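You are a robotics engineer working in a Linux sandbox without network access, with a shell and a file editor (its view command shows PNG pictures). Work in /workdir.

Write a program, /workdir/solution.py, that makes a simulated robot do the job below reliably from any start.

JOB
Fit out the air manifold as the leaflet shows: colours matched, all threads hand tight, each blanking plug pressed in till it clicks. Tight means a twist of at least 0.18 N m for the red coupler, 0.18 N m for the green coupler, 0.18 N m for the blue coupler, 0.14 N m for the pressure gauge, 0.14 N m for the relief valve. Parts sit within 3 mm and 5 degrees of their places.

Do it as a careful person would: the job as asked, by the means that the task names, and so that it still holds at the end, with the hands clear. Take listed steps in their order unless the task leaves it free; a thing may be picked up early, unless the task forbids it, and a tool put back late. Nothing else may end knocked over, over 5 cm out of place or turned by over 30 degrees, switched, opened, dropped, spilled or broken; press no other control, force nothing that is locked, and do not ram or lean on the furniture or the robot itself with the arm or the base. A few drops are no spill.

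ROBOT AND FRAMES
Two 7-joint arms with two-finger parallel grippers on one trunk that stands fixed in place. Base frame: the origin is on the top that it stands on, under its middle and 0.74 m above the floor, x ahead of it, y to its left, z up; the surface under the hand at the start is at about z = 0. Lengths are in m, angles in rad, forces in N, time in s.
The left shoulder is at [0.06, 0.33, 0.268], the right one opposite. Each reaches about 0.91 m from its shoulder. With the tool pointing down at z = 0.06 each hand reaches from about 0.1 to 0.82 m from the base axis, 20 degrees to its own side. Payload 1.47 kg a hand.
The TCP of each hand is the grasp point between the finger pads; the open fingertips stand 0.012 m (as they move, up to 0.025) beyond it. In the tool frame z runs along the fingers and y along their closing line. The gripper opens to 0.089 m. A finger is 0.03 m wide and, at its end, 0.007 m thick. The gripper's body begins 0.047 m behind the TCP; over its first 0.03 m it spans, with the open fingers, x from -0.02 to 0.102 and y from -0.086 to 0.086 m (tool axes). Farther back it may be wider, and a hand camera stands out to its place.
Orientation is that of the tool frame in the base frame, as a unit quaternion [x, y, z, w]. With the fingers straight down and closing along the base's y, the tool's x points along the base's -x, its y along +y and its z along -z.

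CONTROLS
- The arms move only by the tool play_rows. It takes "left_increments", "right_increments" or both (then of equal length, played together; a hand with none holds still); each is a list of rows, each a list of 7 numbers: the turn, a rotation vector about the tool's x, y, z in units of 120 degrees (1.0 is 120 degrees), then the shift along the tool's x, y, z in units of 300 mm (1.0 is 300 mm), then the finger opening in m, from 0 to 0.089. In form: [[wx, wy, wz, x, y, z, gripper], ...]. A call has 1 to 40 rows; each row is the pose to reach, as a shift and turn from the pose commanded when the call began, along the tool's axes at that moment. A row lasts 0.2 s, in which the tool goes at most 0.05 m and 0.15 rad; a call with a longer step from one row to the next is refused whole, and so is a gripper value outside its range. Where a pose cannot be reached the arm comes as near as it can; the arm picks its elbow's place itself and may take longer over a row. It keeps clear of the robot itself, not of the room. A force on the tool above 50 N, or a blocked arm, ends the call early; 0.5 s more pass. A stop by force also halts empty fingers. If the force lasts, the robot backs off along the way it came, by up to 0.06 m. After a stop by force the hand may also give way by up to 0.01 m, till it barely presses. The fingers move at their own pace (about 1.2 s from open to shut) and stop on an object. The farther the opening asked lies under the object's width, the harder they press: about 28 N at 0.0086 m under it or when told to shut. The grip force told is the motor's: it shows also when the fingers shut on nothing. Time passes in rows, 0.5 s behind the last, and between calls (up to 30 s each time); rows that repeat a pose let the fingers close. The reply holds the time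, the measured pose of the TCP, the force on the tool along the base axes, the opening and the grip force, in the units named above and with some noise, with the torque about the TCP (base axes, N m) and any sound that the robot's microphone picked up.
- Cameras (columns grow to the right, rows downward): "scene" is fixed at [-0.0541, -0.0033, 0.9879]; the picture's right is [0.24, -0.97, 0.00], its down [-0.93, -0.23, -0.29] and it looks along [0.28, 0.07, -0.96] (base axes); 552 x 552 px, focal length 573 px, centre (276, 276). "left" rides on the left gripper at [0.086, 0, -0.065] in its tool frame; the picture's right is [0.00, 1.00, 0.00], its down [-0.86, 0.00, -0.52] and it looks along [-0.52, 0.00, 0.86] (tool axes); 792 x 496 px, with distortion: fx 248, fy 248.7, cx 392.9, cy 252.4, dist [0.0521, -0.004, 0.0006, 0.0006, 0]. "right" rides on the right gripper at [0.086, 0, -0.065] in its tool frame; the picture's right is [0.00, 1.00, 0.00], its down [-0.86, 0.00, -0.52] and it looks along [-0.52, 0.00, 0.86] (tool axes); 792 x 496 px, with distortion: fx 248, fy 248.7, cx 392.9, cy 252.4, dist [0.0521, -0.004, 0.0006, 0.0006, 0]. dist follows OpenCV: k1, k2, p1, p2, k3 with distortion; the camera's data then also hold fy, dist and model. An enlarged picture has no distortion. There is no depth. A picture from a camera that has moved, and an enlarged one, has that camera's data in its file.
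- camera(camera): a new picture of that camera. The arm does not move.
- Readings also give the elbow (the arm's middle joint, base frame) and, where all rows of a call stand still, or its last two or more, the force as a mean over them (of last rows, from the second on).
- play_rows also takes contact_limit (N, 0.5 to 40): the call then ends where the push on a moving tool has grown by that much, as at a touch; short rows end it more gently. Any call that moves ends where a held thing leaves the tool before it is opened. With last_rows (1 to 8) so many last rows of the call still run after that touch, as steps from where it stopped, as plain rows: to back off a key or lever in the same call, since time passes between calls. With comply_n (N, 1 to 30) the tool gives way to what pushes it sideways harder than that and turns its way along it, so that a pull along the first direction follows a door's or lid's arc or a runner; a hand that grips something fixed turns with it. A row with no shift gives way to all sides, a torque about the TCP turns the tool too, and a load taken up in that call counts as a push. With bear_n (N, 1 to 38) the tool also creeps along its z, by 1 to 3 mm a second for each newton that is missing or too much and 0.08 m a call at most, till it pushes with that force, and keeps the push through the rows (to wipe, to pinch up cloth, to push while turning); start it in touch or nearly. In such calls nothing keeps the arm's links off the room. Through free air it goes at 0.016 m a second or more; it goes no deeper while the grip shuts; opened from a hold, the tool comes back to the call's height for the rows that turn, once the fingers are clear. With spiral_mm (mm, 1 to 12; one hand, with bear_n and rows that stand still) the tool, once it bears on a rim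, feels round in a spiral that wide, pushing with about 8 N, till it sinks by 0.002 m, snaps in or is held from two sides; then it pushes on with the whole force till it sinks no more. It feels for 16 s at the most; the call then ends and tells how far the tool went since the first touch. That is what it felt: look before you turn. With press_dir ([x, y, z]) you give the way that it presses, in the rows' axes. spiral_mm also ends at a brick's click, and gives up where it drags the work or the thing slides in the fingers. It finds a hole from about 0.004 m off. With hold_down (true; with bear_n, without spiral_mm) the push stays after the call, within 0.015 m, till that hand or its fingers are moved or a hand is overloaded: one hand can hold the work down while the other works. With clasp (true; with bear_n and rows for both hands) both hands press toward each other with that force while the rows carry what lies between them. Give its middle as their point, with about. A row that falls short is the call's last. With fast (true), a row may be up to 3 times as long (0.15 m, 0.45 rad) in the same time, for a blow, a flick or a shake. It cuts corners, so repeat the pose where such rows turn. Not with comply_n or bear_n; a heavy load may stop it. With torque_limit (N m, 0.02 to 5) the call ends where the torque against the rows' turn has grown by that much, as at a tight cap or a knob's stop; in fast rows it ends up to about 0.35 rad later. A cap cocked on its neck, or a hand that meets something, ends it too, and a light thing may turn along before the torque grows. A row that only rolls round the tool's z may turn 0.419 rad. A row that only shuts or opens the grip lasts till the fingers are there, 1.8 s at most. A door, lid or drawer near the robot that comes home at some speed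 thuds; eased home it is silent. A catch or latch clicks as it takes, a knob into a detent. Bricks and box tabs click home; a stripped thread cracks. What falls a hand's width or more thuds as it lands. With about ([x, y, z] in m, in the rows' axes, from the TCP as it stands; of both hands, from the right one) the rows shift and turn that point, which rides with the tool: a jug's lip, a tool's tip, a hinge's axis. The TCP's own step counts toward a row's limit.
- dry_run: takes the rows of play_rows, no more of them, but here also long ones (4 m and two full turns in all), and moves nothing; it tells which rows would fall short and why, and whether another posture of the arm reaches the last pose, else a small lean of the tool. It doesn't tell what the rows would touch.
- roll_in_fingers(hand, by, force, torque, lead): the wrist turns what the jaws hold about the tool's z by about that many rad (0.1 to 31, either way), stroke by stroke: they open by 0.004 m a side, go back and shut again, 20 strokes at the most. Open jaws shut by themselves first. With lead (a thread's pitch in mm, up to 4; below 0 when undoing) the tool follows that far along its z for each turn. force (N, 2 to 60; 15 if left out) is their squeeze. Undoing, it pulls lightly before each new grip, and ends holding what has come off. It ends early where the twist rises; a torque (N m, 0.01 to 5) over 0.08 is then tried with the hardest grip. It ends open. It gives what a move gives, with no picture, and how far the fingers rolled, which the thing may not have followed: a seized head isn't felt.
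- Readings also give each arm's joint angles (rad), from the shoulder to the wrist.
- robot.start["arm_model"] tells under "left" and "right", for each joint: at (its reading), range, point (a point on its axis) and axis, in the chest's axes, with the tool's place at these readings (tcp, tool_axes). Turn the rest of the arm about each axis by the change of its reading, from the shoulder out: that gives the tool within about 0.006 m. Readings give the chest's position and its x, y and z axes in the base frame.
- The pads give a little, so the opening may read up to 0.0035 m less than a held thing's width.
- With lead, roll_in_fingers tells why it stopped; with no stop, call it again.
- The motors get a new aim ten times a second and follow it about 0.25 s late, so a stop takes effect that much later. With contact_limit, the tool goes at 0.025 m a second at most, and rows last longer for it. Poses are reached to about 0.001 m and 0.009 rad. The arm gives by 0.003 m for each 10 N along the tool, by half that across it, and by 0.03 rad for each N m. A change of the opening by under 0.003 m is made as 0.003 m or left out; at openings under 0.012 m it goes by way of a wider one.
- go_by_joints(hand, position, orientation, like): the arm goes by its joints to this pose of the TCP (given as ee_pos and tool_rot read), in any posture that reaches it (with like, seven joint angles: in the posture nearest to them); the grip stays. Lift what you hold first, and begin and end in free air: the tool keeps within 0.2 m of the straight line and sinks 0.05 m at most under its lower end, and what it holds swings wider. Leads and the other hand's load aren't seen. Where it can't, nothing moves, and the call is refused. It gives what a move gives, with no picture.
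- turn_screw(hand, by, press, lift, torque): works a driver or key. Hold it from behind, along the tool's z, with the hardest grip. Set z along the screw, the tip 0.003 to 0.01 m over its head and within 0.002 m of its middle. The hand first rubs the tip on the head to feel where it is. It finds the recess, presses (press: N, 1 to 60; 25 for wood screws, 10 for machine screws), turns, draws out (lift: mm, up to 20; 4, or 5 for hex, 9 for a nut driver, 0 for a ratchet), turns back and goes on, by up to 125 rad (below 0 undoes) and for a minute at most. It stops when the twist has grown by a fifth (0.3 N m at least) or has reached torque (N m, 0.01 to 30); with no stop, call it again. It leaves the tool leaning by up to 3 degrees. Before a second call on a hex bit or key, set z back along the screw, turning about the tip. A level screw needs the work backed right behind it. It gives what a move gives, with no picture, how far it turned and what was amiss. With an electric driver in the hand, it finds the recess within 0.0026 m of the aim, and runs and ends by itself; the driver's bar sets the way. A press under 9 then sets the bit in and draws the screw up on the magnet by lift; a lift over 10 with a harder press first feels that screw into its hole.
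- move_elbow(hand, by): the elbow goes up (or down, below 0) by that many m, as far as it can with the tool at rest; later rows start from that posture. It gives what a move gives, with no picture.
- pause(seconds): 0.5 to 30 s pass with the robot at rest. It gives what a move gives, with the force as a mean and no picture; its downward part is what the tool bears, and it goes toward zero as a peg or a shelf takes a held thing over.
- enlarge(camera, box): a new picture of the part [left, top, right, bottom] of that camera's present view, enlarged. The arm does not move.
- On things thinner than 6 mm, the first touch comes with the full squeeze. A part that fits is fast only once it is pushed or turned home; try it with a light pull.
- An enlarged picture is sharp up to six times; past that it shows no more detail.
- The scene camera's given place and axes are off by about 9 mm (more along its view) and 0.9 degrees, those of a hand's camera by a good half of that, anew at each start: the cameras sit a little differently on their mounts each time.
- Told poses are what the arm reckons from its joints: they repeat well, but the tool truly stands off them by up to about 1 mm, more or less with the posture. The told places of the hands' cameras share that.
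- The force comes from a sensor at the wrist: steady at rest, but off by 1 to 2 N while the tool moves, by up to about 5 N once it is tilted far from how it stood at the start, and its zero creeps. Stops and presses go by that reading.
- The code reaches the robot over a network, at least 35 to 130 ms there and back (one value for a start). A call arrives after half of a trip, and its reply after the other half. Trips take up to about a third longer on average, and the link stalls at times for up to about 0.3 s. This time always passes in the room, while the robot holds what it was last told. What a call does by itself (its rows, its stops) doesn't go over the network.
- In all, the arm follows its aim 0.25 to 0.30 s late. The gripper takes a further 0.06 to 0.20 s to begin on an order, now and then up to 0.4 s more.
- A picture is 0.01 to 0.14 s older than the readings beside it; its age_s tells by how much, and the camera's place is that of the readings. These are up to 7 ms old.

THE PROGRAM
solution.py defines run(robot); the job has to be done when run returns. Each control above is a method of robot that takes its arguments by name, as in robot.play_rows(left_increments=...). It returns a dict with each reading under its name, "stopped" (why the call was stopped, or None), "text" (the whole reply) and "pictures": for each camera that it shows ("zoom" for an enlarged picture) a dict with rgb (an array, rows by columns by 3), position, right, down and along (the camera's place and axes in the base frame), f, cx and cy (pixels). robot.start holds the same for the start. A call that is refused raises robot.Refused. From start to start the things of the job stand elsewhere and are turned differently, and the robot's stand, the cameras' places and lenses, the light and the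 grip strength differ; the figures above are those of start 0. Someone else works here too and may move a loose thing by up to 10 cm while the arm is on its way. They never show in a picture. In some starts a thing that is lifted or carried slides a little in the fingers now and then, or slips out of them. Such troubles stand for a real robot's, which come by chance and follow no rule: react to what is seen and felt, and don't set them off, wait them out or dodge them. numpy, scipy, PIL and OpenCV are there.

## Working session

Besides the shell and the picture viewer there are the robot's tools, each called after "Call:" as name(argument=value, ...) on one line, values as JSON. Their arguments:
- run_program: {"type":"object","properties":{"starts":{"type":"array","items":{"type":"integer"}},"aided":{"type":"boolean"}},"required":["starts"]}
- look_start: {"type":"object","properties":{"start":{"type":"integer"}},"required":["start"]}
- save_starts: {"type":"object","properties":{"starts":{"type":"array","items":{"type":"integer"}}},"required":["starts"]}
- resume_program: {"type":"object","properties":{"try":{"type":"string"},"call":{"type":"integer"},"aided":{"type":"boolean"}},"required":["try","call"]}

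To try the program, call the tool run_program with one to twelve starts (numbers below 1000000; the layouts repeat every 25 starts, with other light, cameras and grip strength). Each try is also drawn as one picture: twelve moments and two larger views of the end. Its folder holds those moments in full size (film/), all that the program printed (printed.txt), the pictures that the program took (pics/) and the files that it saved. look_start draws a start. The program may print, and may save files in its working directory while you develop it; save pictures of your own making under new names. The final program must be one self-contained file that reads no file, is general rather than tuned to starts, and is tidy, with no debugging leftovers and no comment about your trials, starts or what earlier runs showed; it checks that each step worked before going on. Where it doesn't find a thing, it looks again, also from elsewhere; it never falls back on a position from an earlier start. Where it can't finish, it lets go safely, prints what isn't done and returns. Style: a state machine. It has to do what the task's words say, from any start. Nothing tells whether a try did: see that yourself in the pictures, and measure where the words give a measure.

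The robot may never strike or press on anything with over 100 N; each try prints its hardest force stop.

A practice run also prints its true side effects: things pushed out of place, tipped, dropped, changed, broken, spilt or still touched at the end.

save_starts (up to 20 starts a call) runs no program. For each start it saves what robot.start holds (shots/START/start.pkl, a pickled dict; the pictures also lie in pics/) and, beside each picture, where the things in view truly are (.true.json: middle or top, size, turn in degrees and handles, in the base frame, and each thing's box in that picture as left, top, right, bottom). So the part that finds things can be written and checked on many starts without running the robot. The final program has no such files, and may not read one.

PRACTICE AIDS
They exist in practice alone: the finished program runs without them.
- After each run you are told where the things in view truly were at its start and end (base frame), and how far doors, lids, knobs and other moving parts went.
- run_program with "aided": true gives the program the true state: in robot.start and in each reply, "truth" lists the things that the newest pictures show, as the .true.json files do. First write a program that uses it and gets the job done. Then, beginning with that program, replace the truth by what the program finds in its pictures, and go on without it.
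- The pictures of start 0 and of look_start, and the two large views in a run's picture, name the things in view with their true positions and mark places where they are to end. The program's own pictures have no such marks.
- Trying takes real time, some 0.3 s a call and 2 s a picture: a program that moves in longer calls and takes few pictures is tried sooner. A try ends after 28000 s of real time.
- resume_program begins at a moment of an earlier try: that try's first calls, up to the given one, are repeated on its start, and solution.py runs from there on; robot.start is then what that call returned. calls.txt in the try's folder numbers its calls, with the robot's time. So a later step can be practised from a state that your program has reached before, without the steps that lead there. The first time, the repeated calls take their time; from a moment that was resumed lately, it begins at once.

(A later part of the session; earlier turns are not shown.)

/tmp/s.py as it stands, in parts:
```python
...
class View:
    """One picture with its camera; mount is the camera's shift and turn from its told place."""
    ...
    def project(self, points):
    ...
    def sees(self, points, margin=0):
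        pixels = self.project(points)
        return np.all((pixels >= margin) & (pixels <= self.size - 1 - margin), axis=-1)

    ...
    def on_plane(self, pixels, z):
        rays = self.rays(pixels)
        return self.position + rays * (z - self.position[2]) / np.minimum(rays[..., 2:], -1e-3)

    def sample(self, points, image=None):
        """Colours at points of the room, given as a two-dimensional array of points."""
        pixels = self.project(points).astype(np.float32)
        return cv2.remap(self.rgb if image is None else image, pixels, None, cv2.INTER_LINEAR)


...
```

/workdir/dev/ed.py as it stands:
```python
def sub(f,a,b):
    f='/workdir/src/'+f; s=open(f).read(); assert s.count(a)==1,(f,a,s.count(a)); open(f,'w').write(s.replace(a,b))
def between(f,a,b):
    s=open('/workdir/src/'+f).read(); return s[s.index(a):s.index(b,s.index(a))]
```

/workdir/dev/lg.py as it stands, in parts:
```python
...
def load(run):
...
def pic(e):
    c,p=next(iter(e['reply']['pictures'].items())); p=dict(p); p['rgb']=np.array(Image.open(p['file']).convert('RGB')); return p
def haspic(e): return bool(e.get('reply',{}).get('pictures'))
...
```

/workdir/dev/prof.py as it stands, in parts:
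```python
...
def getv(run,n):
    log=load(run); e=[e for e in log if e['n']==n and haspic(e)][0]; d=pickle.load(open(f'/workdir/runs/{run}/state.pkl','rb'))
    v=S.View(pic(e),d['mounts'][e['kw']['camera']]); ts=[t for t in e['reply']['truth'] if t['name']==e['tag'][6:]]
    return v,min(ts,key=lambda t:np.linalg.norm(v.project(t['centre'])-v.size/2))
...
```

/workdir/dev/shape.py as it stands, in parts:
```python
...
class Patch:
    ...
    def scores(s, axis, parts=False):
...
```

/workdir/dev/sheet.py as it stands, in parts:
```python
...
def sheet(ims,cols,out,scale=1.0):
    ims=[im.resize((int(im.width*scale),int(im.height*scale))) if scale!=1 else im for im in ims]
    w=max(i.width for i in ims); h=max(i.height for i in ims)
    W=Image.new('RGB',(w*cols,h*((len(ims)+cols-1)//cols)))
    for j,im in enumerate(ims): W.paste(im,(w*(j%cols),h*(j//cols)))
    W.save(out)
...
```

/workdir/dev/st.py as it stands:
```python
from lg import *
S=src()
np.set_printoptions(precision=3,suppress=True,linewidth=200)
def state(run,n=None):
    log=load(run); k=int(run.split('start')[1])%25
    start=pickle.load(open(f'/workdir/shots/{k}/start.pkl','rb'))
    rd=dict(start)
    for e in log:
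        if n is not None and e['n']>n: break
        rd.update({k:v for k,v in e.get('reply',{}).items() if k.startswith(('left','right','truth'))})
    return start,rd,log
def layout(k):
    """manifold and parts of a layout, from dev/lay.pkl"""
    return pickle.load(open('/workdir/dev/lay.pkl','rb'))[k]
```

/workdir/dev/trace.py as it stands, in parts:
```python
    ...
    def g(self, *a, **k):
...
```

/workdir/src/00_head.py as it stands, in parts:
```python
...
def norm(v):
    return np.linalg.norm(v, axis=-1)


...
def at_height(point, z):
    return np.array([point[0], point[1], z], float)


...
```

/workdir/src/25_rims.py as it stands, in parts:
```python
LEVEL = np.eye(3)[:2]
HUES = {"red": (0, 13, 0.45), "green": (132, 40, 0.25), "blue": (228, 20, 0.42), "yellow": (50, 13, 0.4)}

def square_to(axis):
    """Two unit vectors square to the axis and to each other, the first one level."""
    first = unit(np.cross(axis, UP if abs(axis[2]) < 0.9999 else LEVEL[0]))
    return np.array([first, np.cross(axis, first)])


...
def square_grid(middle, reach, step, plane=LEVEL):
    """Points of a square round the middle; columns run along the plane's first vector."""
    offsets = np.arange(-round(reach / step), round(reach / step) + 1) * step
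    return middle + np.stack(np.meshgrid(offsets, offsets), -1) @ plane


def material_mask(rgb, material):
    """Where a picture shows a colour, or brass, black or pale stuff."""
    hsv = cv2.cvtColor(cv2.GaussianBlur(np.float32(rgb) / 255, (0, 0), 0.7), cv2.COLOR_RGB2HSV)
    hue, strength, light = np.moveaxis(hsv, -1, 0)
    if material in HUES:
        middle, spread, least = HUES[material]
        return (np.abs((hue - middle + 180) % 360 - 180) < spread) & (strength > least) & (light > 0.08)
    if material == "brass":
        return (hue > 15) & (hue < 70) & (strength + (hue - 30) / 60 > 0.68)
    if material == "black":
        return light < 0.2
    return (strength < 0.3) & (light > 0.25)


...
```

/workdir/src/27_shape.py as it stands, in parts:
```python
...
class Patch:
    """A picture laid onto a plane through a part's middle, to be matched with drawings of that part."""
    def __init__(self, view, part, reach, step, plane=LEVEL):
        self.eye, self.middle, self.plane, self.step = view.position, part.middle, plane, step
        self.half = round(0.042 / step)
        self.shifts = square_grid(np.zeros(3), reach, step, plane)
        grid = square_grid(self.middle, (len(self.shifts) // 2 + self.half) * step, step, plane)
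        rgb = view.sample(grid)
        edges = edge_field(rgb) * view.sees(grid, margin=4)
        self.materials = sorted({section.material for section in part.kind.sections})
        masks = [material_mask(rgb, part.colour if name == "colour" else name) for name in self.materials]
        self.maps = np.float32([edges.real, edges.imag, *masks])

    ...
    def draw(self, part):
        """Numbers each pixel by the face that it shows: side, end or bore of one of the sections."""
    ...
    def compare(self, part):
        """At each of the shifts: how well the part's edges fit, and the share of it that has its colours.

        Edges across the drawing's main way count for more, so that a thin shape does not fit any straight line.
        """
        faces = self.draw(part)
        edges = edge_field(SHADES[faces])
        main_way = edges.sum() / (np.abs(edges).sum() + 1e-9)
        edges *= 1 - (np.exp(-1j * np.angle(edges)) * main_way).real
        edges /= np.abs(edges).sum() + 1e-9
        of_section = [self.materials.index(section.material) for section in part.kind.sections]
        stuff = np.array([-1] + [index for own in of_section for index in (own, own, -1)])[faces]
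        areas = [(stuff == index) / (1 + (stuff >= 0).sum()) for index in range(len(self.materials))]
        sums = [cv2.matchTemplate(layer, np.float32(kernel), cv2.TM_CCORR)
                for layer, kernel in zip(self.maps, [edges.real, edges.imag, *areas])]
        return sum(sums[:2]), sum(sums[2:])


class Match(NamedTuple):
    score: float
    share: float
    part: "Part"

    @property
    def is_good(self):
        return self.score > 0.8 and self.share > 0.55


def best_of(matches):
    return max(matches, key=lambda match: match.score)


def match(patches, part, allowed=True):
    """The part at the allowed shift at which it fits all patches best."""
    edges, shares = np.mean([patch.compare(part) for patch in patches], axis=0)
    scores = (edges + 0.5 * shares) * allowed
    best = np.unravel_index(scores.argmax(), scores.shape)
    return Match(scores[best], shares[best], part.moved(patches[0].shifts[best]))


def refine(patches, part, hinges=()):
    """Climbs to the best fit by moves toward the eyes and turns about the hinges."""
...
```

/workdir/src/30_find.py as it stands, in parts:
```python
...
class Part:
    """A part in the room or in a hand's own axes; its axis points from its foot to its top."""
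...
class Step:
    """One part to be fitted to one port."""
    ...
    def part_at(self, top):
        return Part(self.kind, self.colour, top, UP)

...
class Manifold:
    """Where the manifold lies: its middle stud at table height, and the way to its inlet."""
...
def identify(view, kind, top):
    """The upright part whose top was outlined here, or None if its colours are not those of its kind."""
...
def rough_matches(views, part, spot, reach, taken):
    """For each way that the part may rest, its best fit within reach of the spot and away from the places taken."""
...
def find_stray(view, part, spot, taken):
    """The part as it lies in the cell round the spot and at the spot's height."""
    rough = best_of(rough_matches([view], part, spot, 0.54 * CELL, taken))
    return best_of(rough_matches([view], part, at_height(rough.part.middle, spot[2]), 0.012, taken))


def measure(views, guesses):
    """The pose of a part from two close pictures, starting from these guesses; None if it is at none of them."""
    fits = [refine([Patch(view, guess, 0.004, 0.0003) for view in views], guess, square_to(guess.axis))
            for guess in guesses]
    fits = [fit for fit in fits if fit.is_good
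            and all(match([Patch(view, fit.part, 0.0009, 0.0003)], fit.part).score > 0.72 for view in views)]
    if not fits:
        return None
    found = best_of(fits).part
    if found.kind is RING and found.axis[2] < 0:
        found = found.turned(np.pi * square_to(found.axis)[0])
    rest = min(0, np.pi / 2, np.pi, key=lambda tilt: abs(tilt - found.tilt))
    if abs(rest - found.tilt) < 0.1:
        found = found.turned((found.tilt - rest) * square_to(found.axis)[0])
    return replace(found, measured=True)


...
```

View /workdir/v/a.png

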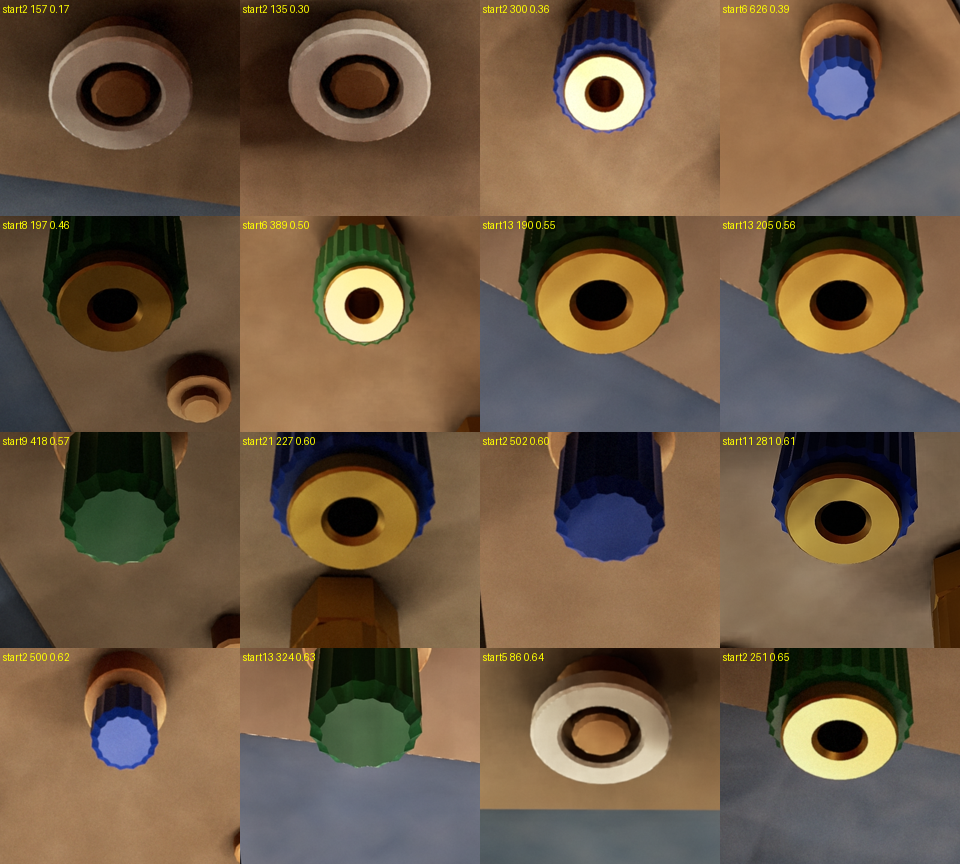

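```bash
cd /workdir/dev; export OMP_NUM_THREADS=1; cat > hs.py <<'E'
"""colour statistics per material from grasp sightings"""
from st import *
import cv2
D=[]
for run in sys.argv[1:]:
    log=load(run); stt=pickle.load(open(f'/workdir/runs/{run}/state.pkl','rb'))
    for e in log:
        if e['tag'].startswith('grasp') and haspic(e) and e['kw'].get('camera') in stt and e['tag'].count(' ')>=2 and e['name']=='enlarge':
            _,port,name=e['tag'].split(' ',2); kind=[k for k in S.KINDS if k.name==name][0]; view=S.View(pic(e),stt[e['kw']['camera']])
            mid=view.on_plane(view.size/2,kind.stored)
            ts=[t for t in e['reply']['truth'] if name in t['name'] and t['centre'][2]<0.035]
            if not ts: continue
            t=min(ts,key=lambda t:S.norm((t['centre']-mid)[:2])); top=S.at_height(t['centre'],kind.stored)
            if t['tilt']>3: continue
            part=S.Step(kind,port).part_at(top); part=S.match([S.Patch(view,part,0.004,0.0003)],part).part
            P=S.Patch(view,part,0,0.0003); faces=P.draw(part); grid=S.square_grid(part.middle,P.half*0.0003,0.0003); rgb=view.sample(grid); ok=view.sees(grid,4)
            hsv=cv2.cvtColor(cv2.GaussianBlur(np.float32(rgb)/255,(0,0),0.7),cv2.COLOR_RGB2HSV)
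            for k,s in enumerate(kind.sections):
                for f,fn in((1,'side'),(2,'end')):
                    m=(cv2.erode(np.uint8(faces==3*k+f),np.ones((3,3)))>0)&ok
                    if m.sum()>30: D.append((run,e['n'],name,k,fn,port if s.material=='colour' else s.material,hsv[m][::max(1,m.sum()//150)]))
            m=(cv2.dilate(np.uint8(faces>0),np.ones((31,31)))==0)&ok
            D.append((run,e['n'],'bg',0,'','bg',hsv[m][::max(1,m.sum()//400)]))
pickle.dump(D,open('hs.pkl','wb'))
E
python3 hs.py $(cd ../runs; for d in 02[3-9]_* 030_*; do [ -f $d/log.pkl -a -f $d/state.pkl ] && echo $d; done) 2>&1 | tail -20
cat > hs2.py <<'E'
import pickle,numpy as np,collections
np.set_printoptions(precision=2,suppress=True,linewidth=200)
D=pickle.load(open('hs.pkl','rb')); G=collections.defaultdict(list)
for run,n,name,k,fn,mat,h in D:
    h=h.copy(); h[:,0]=np.where(h[:,0]>320,h[:,0]-360,h[:,0]); G[name,k,fn,mat].append(np.median(h,0))
for key in sorted(G):
    a=np.array(G[key]); print(key,len(a),'H',np.percentile(a[:,0],[0,5,50,95,100]).round(0),'S',np.percentile(a[:,1],[0,5,50,95,100]),'V',np.percentile(a[:,2],[0,5,50,95,100]))
b=np.vstack([d[-1] for d in D if d[2]=='bg'])
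for nm,m in(('table',(b[:,0]>170)&(b[:,0]<280)),('board',(b[:,0]>10)&(b[:,0]<60))):
    print(nm,m.sum(),*[np.percentile(b[m,i],[.2,2,50,98,99.8]) for i in range(3)])
E
python3 hs2.py
```

```text
('bg', 0, '', 'bg') 331 H [ 24.  26.  30. 214. 231.] S [0.08 0.26 0.42 0.49 0.57] V [0.19 0.3  0.47 0.64 0.74]
('blanking plug', 0, 'end', 'blue') 25 H [225. 225. 228. 230. 232.] S [0.37 0.44 0.66 0.84 0.87] V [0.25 0.31 0.58 0.78 0.82]
('blanking plug', 0, 'end', 'green') 28 H [105. 109. 121. 131. 132.] S [0.33 0.34 0.5  0.68 0.74] V [0.19 0.21 0.42 0.64 0.76]
('blanking plug', 0, 'end', 'red') 28 H [2. 2. 4. 5. 7.] S [0.57 0.6  0.74 0.93 0.94] V [0.36 0.42 0.7  0.93 1.  ]
('blanking plug', 0, 'side', 'blue') 12 H [225. 226. 228. 232. 232.] S [0.67 0.68 0.75 0.81 0.82] V [0.17 0.19 0.46 0.72 0.76]
('blanking plug', 0, 'side', 'green') 14 H [109. 111. 120. 138. 140.] S [0.53 0.54 0.62 0.69 0.71] V [0.11 0.14 0.3  0.44 0.45]
('blanking plug', 0, 'side', 'red') 14 H [0. 0. 2. 4. 4.] S [0.73 0.76 0.82 0.94 0.95] V [0.31 0.31 0.53 0.81 0.85]
('blanking plug', 1, 'end', 'blue') 25 H [224. 225. 227. 230. 234.] S [0.71 0.72 0.81 0.84 0.85] V [0.15 0.25 0.49 0.71 0.76]
('blanking plug', 1, 'end', 'green') 28 H [115. 116. 125. 135. 137.] S [0.55 0.59 0.63 0.67 0.73] V [0.11 0.19 0.34 0.47 0.49]
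('blanking plug', 1, 'end', 'red') 28 H [1. 1. 3. 4. 4.] S [0.81 0.83 0.88 0.93 0.93] V [0.32 0.36 0.63 0.79 0.88]
('blanking plug', 1, 'side', 'blue') 25 H [227. 227. 233. 251. 258.] S [0.37 0.39 0.71 0.88 0.89] V [0.06 0.09 0.28 0.53 0.57]
('blanking plug', 1, 'side', 'green') 28 H [ 56.  68. 107. 125. 129.] S [0.53 0.55 0.69 0.77 0.78] V [0.05 0.09 0.21 0.34 0.35]
('blanking plug', 1, 'side', 'red') 28 H [1. 1. 4. 8. 8.] S [0.84 0.85 0.93 0.96 0.97] V [0.21 0.23 0.42 0.63 0.72]
('blanking plug', 2, 'side', 'pale') 33 H [20. 21. 28. 33. 36.] S [0.37 0.41 0.58 0.75 0.79] V [0.15 0.19 0.37 0.62 0.92]
('blanking plug', 3, 'side', 'pale') 44 H [21. 22. 27. 34. 38.] S [0.43 0.45 0.61 0.84 0.88] V [0.19 0.25 0.52 0.75 0.85]
('coupler', 0, 'end', 'brass') 90 H [20. 22. 45. 60. 60.] S [0.17 0.31 0.62 0.94 0.96] V [0.3  0.4  0.86 1.   1.  ]
('coupler', 0, 'side', 'brass') 90 H [ 7. 10. 26. 63. 72.] S [0.46 0.63 0.89 0.96 0.97] V [0.07 0.1  0.25 0.52 0.64]
('coupler', 1, 'end', 'blue') 28 H [226. 227. 230. 234. 234.] S [0.46 0.51 0.7  0.82 0.82] V [0.15 0.15 0.39 0.52 0.58]
('coupler', 1, 'end', 'green') 30 H [103. 107. 119. 129. 131.] S [0.43 0.44 0.6  0.71 0.73] V [0.06 0.12 0.27 0.38 0.4 ]
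('coupler', 1, 'end', 'red') 32 H [2. 2. 3. 5. 5.] S [0.7  0.72 0.84 0.95 0.95] V [0.26 0.29 0.47 0.67 0.74]
('coupler', 1, 'side', 'blue') 28 H [228. 228. 235. 249. 256.] S [0.37 0.42 0.67 0.82 0.85] V [0.05 0.07 0.19 0.44 0.47]
('coupler', 1, 'side', 'green') 30 H [ 57.  69. 104. 123. 124.] S [0.53 0.55 0.69 0.78 0.81] V [0.03 0.07 0.15 0.28 0.3 ]
('coupler', 1, 'side', 'red') 32 H [1. 2. 5. 8. 9.] S [0.81 0.86 0.93 0.96 0.96] V [0.17 0.18 0.3  0.61 0.66]
('coupler', 3, 'side', 'brass') 84 H [16. 20. 27. 31. 32.] S [0.72 0.77 0.89 0.94 0.95] V [0.11 0.14 0.26 0.41 0.46]
('pressure gauge', 0, 'end', 'pale') 28 H [ 10.  13.  34. 164. 197.] S [0.   0.   0.09 0.14 0.24] V [0.71 0.73 0.93 1.   1.  ]
('pressure gauge', 1, 'end', 'pale') 28 H [10. 12. 17. 38. 45.] S [0.   0.01 0.48 0.65 0.71] V [0.31 0.36 0.5  0.97 1.  ]
('pressure gauge', 1, 'side', 'pale') 28 H [16. 19. 26. 38. 96.] S [0.08 0.13 0.32 0.52 0.57] V [0.3  0.34 0.46 0.72 0.85]
('pressure gauge', 2, 'side', 'black') 28 H [10. 15. 22. 38. 50.] S [0.2  0.27 0.54 0.67 0.74] V [0.02 0.03 0.08 0.17 0.21]
('relief valve', 0, 'end', 'brass') 28 H [36. 37. 45. 52. 54.] S [0.61 0.62 0.74 0.84 0.86] V [0.52 0.58 0.8  0.99 1.  ]
('relief valve', 0, 'side', 'brass') 11 H [29. 29. 35. 39. 39.] S [0.81 0.81 0.91 0.95 0.96] V [0.37 0.42 0.55 0.73 0.79]
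('relief valve', 1, 'end', 'brass') 28 H [32. 32. 42. 46. 47.] S [0.78 0.79 0.83 0.92 0.94] V [0.43 0.52 0.72 0.93 0.98]
('relief valve', 1, 'side', 'brass') 28 H [24. 25. 32. 37. 38.] S [0.9  0.91 0.94 0.96 0.96] V [0.33 0.35 0.46 0.66 0.74]
('relief valve', 2, 'side', 'pale') 1 H [11. 11. 11. 11. 11.] S [0.94 0.94 0.94 0.94 0.94] V [0.14 0.14 0.14 0.14 0.14]
('relief valve', 3, 'end', 'brass') 28 H [22. 28. 33. 40. 41.] S [0.68 0.7  0.84 0.93 0.95] V [0.2  0.23 0.39 0.83 0.91]
('relief valve', 3, 'side', 'brass') 28 H [24. 24. 27. 30. 30.] S [0.83 0.87 0.92 0.95 0.96] V [0.19 0.22 0.3  0.38 0.39]
('relief valve', 4, 'side', 'brass') 18 H [22. 23. 26. 30. 30.] S [0.85 0.86 0.92 0.94 0.95] V [0.16 0.16 0.23 0.31 0.33]
('sealing ring', 0, 'end', 'pale') 104 H [  6.  20.  34. 108. 194.] S [0.   0.   0.09 0.21 0.35] V [0.48 0.63 0.88 1.   1.  ]
('sealing ring', 0, 'side', 'pale') 104 H [19. 20. 26. 39. 53.] S [0.09 0.14 0.31 0.62 0.7 ] V [0.18 0.22 0.49 0.75 0.91]
table 32873 [184.37 196.36 217.62 245.4  272.01] [0.02 0.04 0.18 0.37 0.42] [0.05 0.16 0.35 0.52 0.56]
board 98149 [11.42 19.4  28.78 38.17 42.62] [0.1  0.28 0.44 0.65 0.93] [0.01 0.05 0.51 0.74 0.8 ]
```

```bash
cd /workdir/dev; export OMP_NUM_THREADS=1; cp -r ../src ../src_old2; python3 - <<'E'
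from ed import *
sub('25_rims.py','''HUES = {"red": (0, 13, 0.45), "green": (132, 40, 0.25), "blue": (228, 20, 0.42), "yellow": (50, 13, 0.4)}''',
'''# Each colour's hue, how far that may stray, and its least strength.
HUES = {"red": (0, 13, 0.45), "green": (120, 52, 0.25), "blue": (235, 27, 0.42), "yellow": (48, 15, 0.4)}''')
sub('25_rims.py','''        return (np.abs((hue - middle + 180) % 360 - 180) < spread) & (strength > least) & (light > 0.08)''',
'''        glare = 0.5 * np.clip(light - 0.6, 0, 0.2)
        return (np.abs((hue - middle + 180) % 360 - 180) < spread) & (strength > least - glare) & (light > 0.05)''')
sub('25_rims.py','return (strength < 0.3) & (light > 0.25)','return (strength < 0.34) & (light > 0.25)')
sub('27_shape.py','''        self.materials = sorted({section.material for section in part.kind.sections})
''','''        self.materials = ["colour"] if part.colour else sorted({section.material for section in part.kind.sections})
''')
sub('27_shape.py','''        of_section = [self.materials.index(section.material) for section in part.kind.sections]
        stuff = np.array([-1] + [index for own in of_section for index in (own, own, -1)])[faces]
        areas = [(stuff == index) / (1 + (stuff >= 0).sum()) for index in range(len(self.materials))]
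        sums = [cv2.matchTemplate(layer, np.float32(kernel), cv2.TM_CCORR)
                for layer, kernel in zip(self.maps, [edges.real, edges.imag, *areas])]
''','''        stuff = ["none"] + [name for section in part.kind.sections for name in (section.material,) * 2 + ("none",)]
        areas = np.array([np.array([own == name for own in stuff])[faces] for name in self.materials])
        sums = [cv2.matchTemplate(layer, np.float32(kernel), cv2.TM_CCORR)
                for layer, kernel in zip(self.maps, [edges.real, edges.imag, *areas / (1 + areas.sum())])]
''')
sub('27_shape.py','''    score: float
    share: float
    part: "Part"

    @property
    def is_good(self):
        return self.score > 0.8 and self.share > 0.55
''','''    """How well a part fits: by its edges, by the share of it that has its colours, and in all."""
    score: float
    edges: float
    share: float
    part: "Part"

    @property
    def is_good(self):
        return self.score > 0.75 and self.edges > 0.38 and self.share > 0.35
''')
sub('27_shape.py','return Match(scores[best], shares[best], part','return Match(scores[best], edges[best], shares[best], part')
E
cat > gs3.py <<'E'
"""match scores in grasp, check and carry sightings; also with the wrong colour"""
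from st import *
import collections
res=collections.defaultdict(list)
for run in sys.argv[1:]:
    log=load(run); stt=pickle.load(open(f'/workdir/runs/{run}/state.pkl','rb'))
    for e in log:
        if e['tag'].startswith(('grasp','check')) and haspic(e) and e['kw'].get('camera') in stt and e['tag'].count(' ')>=2 and e['name']=='enlarge':
            ph,port,name=e['tag'].split(' ',2); kind=[k for k in S.KINDS if k.name==name][0]; view=S.View(pic(e),stt[e['kw']['camera']])
            z=kind.stored if ph=='grasp' else kind.fitted
            mid=view.on_plane(view.size/2,z)
            ts=[t for t in e['reply']['truth'] if name in t['name'] and abs(t['centre'][2]+kind.length/2-z)<0.004 and S.norm((t['centre']-mid)[:2])<0.03 and t['tilt']<3]
            if not ts: continue
            t=min(ts,key=lambda t:S.norm((t['centre']-mid)[:2])); top=S.at_height(t['centre'],z)
            part=S.Step(kind,port).part_at(top+[.002,-.001,0]); m=S.match([S.Patch(view,part,0.008,0.0003)],part)
            w=[S.match([S.Patch(view,p,0.008,0.0003)],p).share for p in [S.replace(part,colour=c) for c in S.COLOURS if part.colour and c!=part.colour]]
            i=S.identify(view,kind,m.part.top)
            res[ph,name].append((m.score,m.edges,m.share,max(w+[0]),bool(i and i.colour==part.colour)))
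for k,r in sorted(res.items()): r=np.array(r); print(k,len(r),'score',np.sort(r[:,0])[:3].round(2),'edges',np.sort(r[:,1])[:3].round(2),'share',np.sort(r[:,2])[:3].round(2),'wrong',np.sort(r[:,3])[-2:].round(2),'unidentified',int((r[:,4]==0).sum()))
E
R=$(cd ../runs; for d in 02[3-9]_* 030_*; do [ -f $d/log.pkl -a -f $d/state.pkl ] && echo $d; done); echo $R > goodruns; python3 gs3.py $R; cat ff.py ff2.py ff3.py
```

```text
('check', 'blanking plug') 40 score [0.93 0.94 0.94] edges [0.44 0.44 0.45] share [0.98 0.98 0.98] wrong [0. 0.] unidentified 0
('check', 'coupler') 43 score [1.05 1.06 1.07] edges [0.6  0.62 0.62] share [0.84 0.86 0.86] wrong [0.   0.01] unidentified 0
('check', 'pressure gauge') 14 score [1.13 1.17 1.17] edges [0.7  0.71 0.71] share [0.82 0.82 0.9 ] wrong [0. 0.] unidentified 0
('check', 'relief valve') 14 score [0.95 0.96 0.97] edges [0.53 0.54 0.55] share [0.8  0.82 0.84] wrong [0. 0.] unidentified 0
('check', 'sealing ring') 53 score [0.53 0.72 0.75] edges [0.41 0.45 0.46] share [0.24 0.31 0.32] wrong [0. 0.] unidentified 5
('grasp', 'blanking plug') 81 score [0.89 0.92 0.95] edges [0.45 0.47 0.47] share [0.79 0.8  0.81] wrong [0. 0.] unidentified 0
('grasp', 'coupler') 90 score [0.72 0.9  0.91] edges [0.53 0.53 0.54] share [0.32 0.49 0.52] wrong [0.01 0.01] unidentified 2
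('grasp', 'pressure gauge') 28 score [1.13 1.14 1.15] edges [0.73 0.73 0.73] share [0.76 0.76 0.76] wrong [0. 0.] unidentified 0
('grasp', 'relief valve') 28 score [0.76 0.77 0.78] edges [0.39 0.39 0.41] share [0.68 0.72 0.74] wrong [0. 0.] unidentified 0
('grasp', 'sealing ring') 104 score [0.94 1.06 1.08] edges [0.67 0.68 0.68] share [0.36 0.59 0.75] wrong [0. 0.] unidentified 1
from st import *
import cv2,time
cv2.setNumThreads(1)
D=pickle.load(open('mounts.pkl','rb'))
def any_way(views,part,spot,reach,step):
    found=[]
    for tilt in part.kind.tilts:
        poses=[part.laid(spot,tilt,az) for az in (np.arange(30)*np.pi/15 if np.sin(tilt)>.01 else [0.])]
        found.append(S.best_match([S.Patch(v,poses[0],reach,step) for v in views],poses))
    return max(found,key=lambda f:f[0])
if __name__=='__main__':
  out=[]
  for run in sys.argv[1:]:
    log=load(run); t0=time.time(); n=0
    for e in log:
        if e['tag']!='tiles' or not haspic(e): continue
        v=S.View(pic(e),D[run][e['kw']['camera']]); cell=v.on_plane(v.size/2,0.03)
        for kind,col in [(S.RING,None),(S.GAUGE,None),(S.VALVE,None)]+[(k,c) for k in (S.COUPLER,S.PLUG) for c in S.COLOURS]:
            part=S.Part(kind,col,cell,S.UP); n+=1
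            s1,p=any_way([v],part,S.at_height(cell,0.003),0.075,0.0008); s2,p=any_way([v],part,S.at_height(p.middle,0.003),0.012,0.0008)
            ts=[t for t in e['reply']['truth'] if kind.name in t['name'] and (col or '') in t['name']]
            inside=[t for t in ts if np.abs(t['centre']-cell)[:2].max()<0.07]; hit=[t for t in ts if S.norm((t['centre']-p.middle)[:2])<0.015]
            out.append((run,e['n'],kind.name,col,s1,s2,bool(hit),[t['tilt'] for t in inside],p.middle,p.tilt,[t['name'] for t in e['reply']['truth'] if S.norm((t['centre']-p.middle)[:2])<0.025]))
    print(run,(time.time()-t0)/n)
  pickle.dump(out,open(f'/tmp/ff_{sys.argv[1]}.pkl','wb'))
from st import *
out=[r for f in glob.glob('/tmp/ff_*.pkl') for r in pickle.load(open(f,'rb'))]
for k in S.KINDS:
    rs=[r for r in out if r[2]==k.name]
    print(k.name,'hits',np.round(sorted(r[5] for r in rs if r[6]),2))
    print('   false',[(round(float(r[5]),2),r[10][:1]) for r in sorted(rs,key=lambda r:-r[5]) if not r[6]][:6])
    print('   missed',[(r[0][-2:],r[1],r[3],r[7],round(float(r[5]),2)) for r in rs if r[7] and not r[6]])
from prof import *
import time
cv2.setNumThreads(1)
D=pickle.load(open('mounts.pkl','rb')); M0=S.Match.is_good; last=[]
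S.Match.is_good=property(lambda m:(last.append(m),True)[1])
for run in sys.argv[1:]:
    log=load(run); es=[e for e in log if e['tag'].startswith('close') and haspic(e)]
    for a,b in zip(es[::2],es[1::2]):
        vs=[S.View(pic(e),D[run][e['kw']['camera']]) for e in (a,b)]; t=getv(run,a['n'])[1]; c=np.array(t['centre'])
        kind=[k for k in S.KINDS if k.name in t['name']][0]; col=next((x for x in S.COLOURS if x in t['name']),None); t0=time.time()
        f=S.measure(vs,S.Part(kind,col,c+[.005,-.004,0],S.UP),[0.003],[]); m=last[-1]; dt=time.time()-t0
        riv={S.COUPLER:(S.VALVE,None),S.VALVE:(S.COUPLER,'red'),S.PLUG:(S.COUPLER,col),S.GAUGE:(S.RING,None),S.RING:(S.PLUG,'blue')}[kind]
        if kind is S.COUPLER and col!='red': riv=(S.PLUG,col)
        S.measure(vs,S.Part(*riv,c,S.UP),[0.003],[]); r=last[-1]
        print(t['name'][:12].ljust(12),f"{t['tilt']:3} {np.degrees(f.tilt):3.0f} s {m.score:.2f} {m.share:.2f} rival {r.score:.2f} {r.share:.2f}",((f.middle-c)*1e3).round().astype(int),f'low {f.lowest*1e3:.1f}',flush=True)
print(dt)
```

```bash
cd /workdir/dev; export OMP_NUM_THREADS=1; cat prof.py | head -30; python3 -c "
import pickle;print(list(pickle.load(open('mounts.pkl','rb'))))"
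cat > ff3.py <<'E'
from prof import *
import time
cv2.setNumThreads(1)
D=pickle.load(open('mounts.pkl','rb'))
def best(vs,part):
    rough=sorted(S.rough_matches(vs,part,S.at_height(part.middle,0.003),0.025,[]),key=lambda f:-f.score)[:5]
    f=S.best_of([S.refine([S.Patch(v,g.part,0.004,0.0003) for v in vs],g.part,S.square_to(g.part.axis)) for g in rough])
    return f,[S.match([S.Patch(v,f.part,0.0009,0.0003)],f.part) for v in vs]
for run in sys.argv[1:]:
    log=load(run); es=[e for e in log if e['tag'].startswith('close') and haspic(e)]
    for a,b in zip(es[::2],es[1::2]):
        vs=[S.View(pic(e),D[run][e['kw']['camera']]) for e in (a,b)]; t=getv(run,a['n'])[1]; c=np.array(t['centre'])
        kind=[k for k in S.KINDS if k.name in t['name']][0]; col=next((x for x in S.COLOURS if x in t['name']),None); t0=time.time()
        m,ms=best(vs,S.Part(kind,col,c+[.005,-.004,0],S.UP)); f=m.part
        riv={S.COUPLER:(S.VALVE,None),S.VALVE:(S.COUPLER,'red'),S.PLUG:(S.COUPLER,col),S.GAUGE:(S.RING,None),S.RING:(S.PLUG,'blue')}[kind]
        if kind is S.COUPLER and col!='red': riv=(S.PLUG,col)
        r,rs=best(vs,S.Part(*riv,c,S.UP))
        F=lambda m,ms:f"{m.score:.2f} e {ms[0].edges:.2f} {ms[1].edges:.2f} sh {ms[0].share:.2f} {ms[1].share:.2f}"
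        print(t['name'][:12].ljust(12),f"{t['tilt']:3} {np.degrees(f.tilt):3.0f}",F(m,ms),'| rival',riv[0].name[:5],F(r,rs),((f.middle-c)*1e3).round().astype(int),flush=True)
E
```

```text
from st import *
import cv2
def getv(run,n):
    log=load(run); e=[e for e in log if e['n']==n and haspic(e)][0]; d=pickle.load(open(f'/workdir/runs/{run}/state.pkl','rb'))
    v=S.View(pic(e),d['mounts'][e['kw']['camera']]); ts=[t for t in e['reply']['truth'] if t['name']==e['tag'][6:]]
    return v,min(ts,key=lambda t:np.linalg.norm(v.project(t['centre'])-v.size/2))
if __name__=='__main__':
  ims=[]
  for run,n in (('024_start35',300),('024_start35',314),('024_start35',352),('024_start25',322),('024_start25',336),('024_start25',350)):
    v,t=getv(run,n); c=np.array(t['centre']); best=None
    # the axis: the direction of most edges
    g=S.level_grid(c,0.008,0.0001); a=np.angle(S.edge_field(v.sample(g)).sum())/2+np.pi/2
    u=S.heading(np.array(a)); w=np.cross(S.unit(v.position-c),u); w=S.unit(w)
    s,r=np.meshgrid(np.arange(-300,301)*1e-4,np.arange(-170,171)*1e-4)
    im=Image.fromarray(v.sample(c+s[...,None]*u+r[...,None]*w)); d=ImageDraw.Draw(im)
    for k in range(-30,31,2):
        d.line([(300+10*k,0),(300+10*k,18 if k%10==0 else 8)],fill=(255,255,255))
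        if abs(k)<17: d.line([(0,170+10*k),(18 if k%10==0 else 8,170+10*k)],fill=(255,255,255))
    print(t['name'],t['yaw'],np.degrees(a),'cam',(v.position-c)@u,(v.position-c)[2]); ims.append(im)
  sheet(ims,2,'/workdir/v/a.png')
['022_start0', '022_start10', '022_start13', '022_start16', '022_start17', '022_start18', '022_start3', '022_start4', '023_start1', '023_start11', '023_start12', '023_start2', '023_start23', '023_start5', '023_start6', '023_start7', '023_start8', '023_start9', '024_start25', '024_start29', '024_start35', '024_start41']
```

```bash
cd /workdir/dev; export OMP_NUM_THREADS=1; python3 ff3.py 024_start25 024_start29 > /tmp/a.txt & python3 ff3.py 024_start35 024_start41 > /tmp/b.txt; wait; cat /tmp/a.txt /tmp/b.txt | sort
```

```text
blue blankin   0   1 1.11 e 0.66 0.61 sh 0.96 0.98 | rival coupl 0.46 e 0.16 0.26 sh 0.47 0.53 [-1  0  0]
blue blankin  90  87 1.05 e 0.57 0.53 sh 1.00 1.00 | rival coupl 0.54 e 0.25 0.31 sh 0.48 0.59 [ 0 -2  0]
blue blankin  90  88 1.12 e 0.62 0.62 sh 0.98 0.99 | rival coupl 0.52 e 0.22 0.29 sh 0.52 0.55 [-1 -1  0]
blue blankin  90  92 1.06 e 0.58 0.53 sh 1.00 0.99 | rival coupl 0.56 e 0.21 0.32 sh 0.57 0.60 [1 2 1]
blue coupler   0   0 1.03 e 0.71 0.71 sh 0.60 0.68 | rival blank 0.77 e 0.34 0.31 sh 0.90 0.91 [ 0 -1  0]
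blue coupler   0   0 1.12 e 0.72 0.73 sh 0.78 0.85 | rival blank 0.81 e 0.33 0.33 sh 0.96 0.96 [-1  0  1]
blue coupler  90  86 1.11 e 0.65 0.58 sh 0.96 1.00 | rival blank 0.82 e 0.30 0.35 sh 1.00 1.00 [ 1 -1  0]
blue coupler  90  92 1.08 e 0.58 0.59 sh 0.98 0.98 | rival blank 0.73 e 0.24 0.23 sh 0.99 0.99 [0 1 0]
green blanki   0   1 1.07 e 0.59 0.55 sh 1.00 1.00 | rival coupl 0.45 e 0.10 0.18 sh 0.60 0.66 [ 1  1 -1]
green blanki   0   2 1.10 e 0.64 0.58 sh 0.96 0.99 | rival coupl 0.44 e 0.26 0.45 sh 0.21 0.12 [-1  0  0]
green blanki  90  88 1.07 e 0.59 0.56 sh 1.00 0.98 | rival coupl 0.49 e 0.15 0.21 sh 0.58 0.67 [ 0 -1 -1]
green blanki  90  90 1.04 e 0.57 0.51 sh 0.99 0.98 | rival coupl 0.44 e 0.15 0.19 sh 0.53 0.57 [ 0 -1  0]
green couple   0   1 1.13 e 0.71 0.69 sh 0.87 0.89 | rival blank 0.80 e 0.35 0.31 sh 0.97 0.97 [ 0 -1  0]
green couple  90  90 1.11 e 0.67 0.58 sh 1.00 1.00 | rival blank 0.78 e 0.30 0.26 sh 1.00 1.00 [-1  0  0]
green couple  90  90 1.12 e 0.64 0.60 sh 0.98 1.00 | rival blank 0.79 e 0.29 0.30 sh 0.98 1.00 [ 0 -1 -1]
green couple 180 180 1.06 e 0.60 0.65 sh 0.88 0.92 | rival blank 0.67 e 0.24 0.27 sh 0.89 0.81 [0 0 0]
pressure gau  56  54 1.22 e 0.78 0.75 sh 0.90 0.92 | rival seali 0.73 e 0.25 0.32 sh 0.89 0.91 [1 0 0]
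pressure gau 180 179 1.14 e 0.69 0.69 sh 0.92 0.88 | rival seali 0.69 e 0.13 0.30 sh 0.98 0.94 [ 1  0 -2]
red blanking   0   1 1.18 e 0.68 0.70 sh 1.00 1.00 | rival coupl 0.42 e 0.10 0.12 sh 0.65 0.60 [-1  1  0]
red blanking  90  89 1.03 e 0.54 0.52 sh 1.00 0.99 | rival coupl 0.47 e 0.13 0.13 sh 0.65 0.72 [0 0 0]
red blanking  90  93 1.02 e 0.50 0.53 sh 1.00 1.00 | rival coupl 0.56 e 0.19 0.26 sh 0.65 0.72 [1 0 0]
red coupler    0   1 1.12 e 0.69 0.70 sh 0.84 0.86 | rival relie 0.75 e 0.54 0.52 sh 0.47 0.38 [0 0 0]
red coupler   90  90 1.05 e 0.57 0.54 sh 1.00 0.99 | rival relie 0.58 e 0.35 0.38 sh 0.46 0.46 [ 1  0 -1]
red coupler   90  90 1.09 e 0.63 0.57 sh 1.00 0.99 | rival relie 0.58 e 0.36 0.36 sh 0.45 0.45 [0 1 0]
relief valve   0   0 1.13 e 0.64 0.64 sh 0.94 0.97 | rival coupl 0.48 e 0.47 0.47 sh 0.00 0.00 [1 2 0]
relief valve   0   0 1.13 e 0.67 0.66 sh 0.90 0.96 | rival coupl 0.49 e 0.47 0.49 sh -0.00 0.00 [-1  0  0]
relief valve  91  89 1.14 e 0.72 0.62 sh 0.95 0.96 | rival coupl 0.61 e 0.16 0.25 sh 0.81 0.83 [ 0  1 -1]
relief valve  91  92 1.08 e 0.72 0.52 sh 0.91 0.95 | rival coupl 0.40 e 0.38 0.42 sh -0.00 -0.00 [ 0 -1  0]
sealing ring   0   0 1.35 e 0.86 0.86 sh 0.98 1.00 | rival blank 0.46 e 0.53 0.37 sh 0.00 0.00 [-1  0  1]
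sealing ring   0   1 1.35 e 0.87 0.87 sh 1.00 0.98 | rival blank 0.48 e 0.40 0.53 sh 0.00 0.00 [-1  0  1]
sealing ring   0   2 1.30 e 0.81 0.86 sh 0.90 0.98 | rival blank 0.29 e 0.25 0.33 sh 0.00 0.00 [1 2 0]
sealing ring   0   2 1.37 e 0.88 0.87 sh 0.97 1.00 | rival blank 0.41 e 0.40 0.40 sh 0.00 0.00 [0 0 0]
sealing ring   0   2 1.37 e 0.88 0.88 sh 0.99 0.98 | rival blank 0.84 e 0.33 0.38 sh 0.95 0.98 [1 1 0]
sealing ring   0   3 1.37 e 0.89 0.88 sh 0.97 1.00 | rival blank 0.36 e 0.12 0.59 sh 0.00 0.00 [0 0 0]
sealing ring  24  23 1.28 e 0.85 0.81 sh 0.95 0.85 | rival blank 0.46 e 0.43 0.48 sh 0.00 0.00 [0 0 1]
sealing ring  43  41 1.30 e 0.80 0.84 sh 0.93 0.97 | rival blank 0.49 e 0.45 0.52 sh 0.00 0.00 [ 0 -2  0]
sealing ring  90  88 0.93 e 0.60 0.55 sh 0.51 0.89 | rival blank 0.22 e 0.22 0.22 sh 0.00 0.00 [0 0 1]
sealing ring 164  12 1.32 e 0.85 0.83 sh 0.96 0.95 | rival blank 0.39 e 0.40 0.40 sh 0.00 0.00 [1 0 0]
sealing ring 180   0 1.40 e 0.91 0.90 sh 0.99 0.99 | rival blank 0.43 e 0.43 0.43 sh 0.00 0.00 [0 0 1]
```

```bash
cd /workdir/dev; export OMP_NUM_THREADS=1; python3 - <<'E'
from ed import *
sub('30_find.py','''    fits = [fit for fit in fits if fit.is_good
            and all(match([Patch(view, fit.part, 0.0009, 0.0003)], fit.part).score > 0.72 for view in views)]''',
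'''    fits = [fit for fit in fits if fit.is_good and fit.score > 0.88
            and all(match([Patch(view, fit.part, 0.0009, 0.0003)], fit.part).edges > 0.42 for view in views)]''')
E
cat > ff.py <<'E'
from st import *
import cv2,time
cv2.setNumThreads(1)
D=pickle.load(open('mounts.pkl','rb'))
out=[]
for run in sys.argv[1:]:
    log=load(run); t0=time.time(); n=0
    for e in log:
        if e['tag']!='tiles' or not haspic(e): continue
        v=S.View(pic(e),D[run][e['kw']['camera']]); cell=v.on_plane(v.size/2,0.03)
        for kind,col in [(S.RING,None),(S.GAUGE,None),(S.VALVE,None)]+[(k,c) for k in (S.COUPLER,S.PLUG) for c in S.COLOURS]:
            part=S.Part(kind,col,cell,S.UP); n+=1
            m=S.find_stray(v,part,S.at_height(cell,0.003),[np.ones(3)*9]); p=m.part
            ts=[t for t in e['reply']['truth'] if kind.name in t['name'] and (col or '') in t['name']]
            inside=[t for t in ts if np.abs(t['centre']-cell)[:2].max()<0.07]; hit=[t for t in ts if S.norm((t['centre']-p.middle)[:2])<0.015]
            out.append((run,e['n'],kind.name,col,m[:3],m.is_good,bool(hit),[t['tilt'] for t in inside],p.middle,p.tilt,[t['name'] for t in e['reply']['truth'] if S.norm((t['centre']-p.middle)[:2])<0.025]))
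    print(run,(time.time()-t0)/n)
pickle.dump(out,open(f'/tmp/ff_{sys.argv[1]}.pkl','wb'))
E
cat > ff2.py <<'E'
from st import *
out=[r for f in glob.glob('/tmp/ff_*.pkl') for r in pickle.load(open(f,'rb'))]
F=lambda r:' '.join(f'{x:.2f}' for x in r[4])
for k in S.KINDS:
    rs=[r for r in out if r[2]==k.name]
    print(k.name,'hits',sum(r[6] for r in rs),[F(r) for r in sorted(rs,key=lambda r:r[4][0]) if r[6] and r[7]][:5])
    print('   false',sum(r[5] and not r[6] for r in rs),'of',len(rs),[(F(r),r[10][:1]) for r in sorted(rs,key=lambda r:-r[4][0]) if not r[6] and r[5]][:6])
    print('   missed',[(r[0][-2:],r[1],r[3],r[7],F(r)) for r in rs if r[7] and not (r[6] and r[5])])
E
rm -f /tmp/ff_*; python3 ff.py 024_start25 024_start29 & python3 ff.py 024_start35 024_start41; wait; python3 ff2.py
```

```text
024_start25 0.6995768419509072
024_start29 0.8384715735667037
024_start35 0.718037769137096
024_start41 0.9298331391098152
pressure gauge hits 4 ['1.11 0.64 0.94', '1.19 0.72 0.94', '1.24 0.78 0.90', '1.24 0.79 0.91']
   false 2 of 107 [('0.80 0.42 0.76', []), ('0.78 0.40 0.75', [])]
   missed []
coupler hits 18 ['0.81 0.65 0.34', '0.92 0.55 0.74', '0.95 0.47 0.95', '1.00 0.52 0.96', '1.00 0.83 0.34']
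   false 1 of 321 [('0.86 0.55 0.61', ['blue coupler'])]
   missed [('25', 255, 'green', [180], '0.81 0.65 0.34'), ('35', 268, 'blue', [0], '1.00 0.83 0.34')]
relief valve hits 8 ['0.91 0.49 0.83', '1.05 0.59 0.91', '1.08 0.60 0.96', '1.09 0.60 0.97']
   false 17 of 107 [('1.02 0.79 0.46', ['red coupler']), ('1.00 0.64 0.74', ['green coupler']), ('1.00 0.79 0.42', ['green coupler']), ('1.00 0.64 0.71', ['green coupler']), ('0.99 0.70 0.60', ['pressure gauge']), ('0.94 0.63 0.61', ['pressure gauge'])]
   missed [('41', 119, None, [0], '0.98 0.83 0.31')]
sealing ring hits 13 ['1.00 0.57 0.86', '1.25 0.78 0.94', '1.28 0.80 0.98', '1.30 0.81 0.98', '1.31 0.83 0.96']
   false 48 of 107 [('1.42 0.92 1.00', ['blue coupler']), ('1.40 0.91 0.98', ['blue coupler']), ('1.40 0.91 0.98', ['blue coupler']), ('1.26 0.76 0.99', []), ('1.20 0.71 0.99', []), ('1.18 0.68 0.99', [])]
   missed [('35', 268, None, [43], '1.42 0.92 1.00')]
blanking plug hits 27 ['0.87 0.38 0.97', '0.93 0.44 0.98', '0.95 0.47 0.97', '0.97 0.48 0.98', '0.98 0.49 0.96']
   false 1 of 321 [('0.88 0.38 1.00', ['blue coupler'])]
   missed []
```

```bash
cd /workdir/dev; export OMP_NUM_THREADS=1; python3 - <<'E'
from ed import *
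sub('27_shape.py','self.share > 0.35','self.share > 0.25')
E
cat > ff4.py <<'E'
from st import *
from ex import overlay
D=pickle.load(open('mounts.pkl','rb'))
out=[r for f in glob.glob('/tmp/ff_*.pkl') for r in pickle.load(open(f,'rb'))]
rs=sorted([r for r in out if r[2]=='sealing ring' and not r[6] and r[5]],key=lambda r:-r[4][0]); ims=[]; L={}
for r in rs[:48:2]:
    log=L.setdefault(r[0],None) or load(r[0]); L[r[0]]=log; e=[e for e in log if e['n']==r[1]][0]; v=S.View(pic(e),D[r[0]][e['kw']['camera']]); px=v.project(r[8])
    im=Image.fromarray(v.rgb).crop((px[0]-70,px[1]-70,px[0]+70,px[1]+70)); ImageDraw.Draw(im).text((2,2),f'{r[4][0]:.2f} {r[4][1]:.2f} t{np.degrees(r[9]):.0f}',fill=(255,255,0)); ims.append(im)
sheet(ims,8,'/workdir/v/a.png')
E
python3 ff4.py
```

```text
(no output)
```

View /workdir/v/a.png

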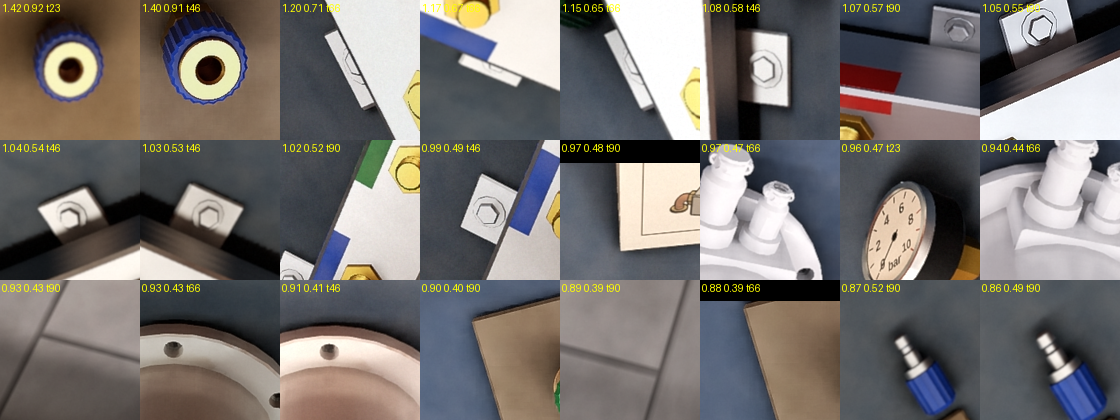

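```bash
cd /workdir/dev; export OMP_NUM_THREADS=1; cat > tab.py <<'E'
from st import *
import cv2
run='029_start1'; log=load(run); stt=pickle.load(open(f'/workdir/runs/{run}/state.pkl','rb')); M=S.Manifold(*stt['M'])
ims=[]
es=[e for e in log if haspic(e) and e['name']=='camera']
vs=[S.View(pic(e),stt[e['kw']['camera']]) for e in es]
start=pickle.load(open('/workdir/shots/1/start.pkl','rb')); vs+=[S.View(start['pictures'][s],stt[s]) for s in S.SIDES]
for v in vs[:3]:
    a,d=np.meshgrid(np.arange(-220,221)*.001,np.arange(-70,71)*.001); g=M.middle+a[...,None]*M.along+d[...,None]*M.back+[0,0,.005]
    im=Image.fromarray(v.sample(g)).resize((882,282),Image.LANCZOS); dr=ImageDraw.Draw(im)
    for k in range(-200,201,20): dr.line([(441+2*k,0),(441+2*k,8)],fill=(255,255,0)); dr.text((433+2*k,10),str(k),fill=(255,255,0))
    for k in range(-60,61,10): dr.text((0,136+2*k),str(k),fill=(255,255,0))
    ims.append(im)
sheet(ims,1,'/workdir/v/a.png')
E
python3 tab.py
```

```text
(no output)
```

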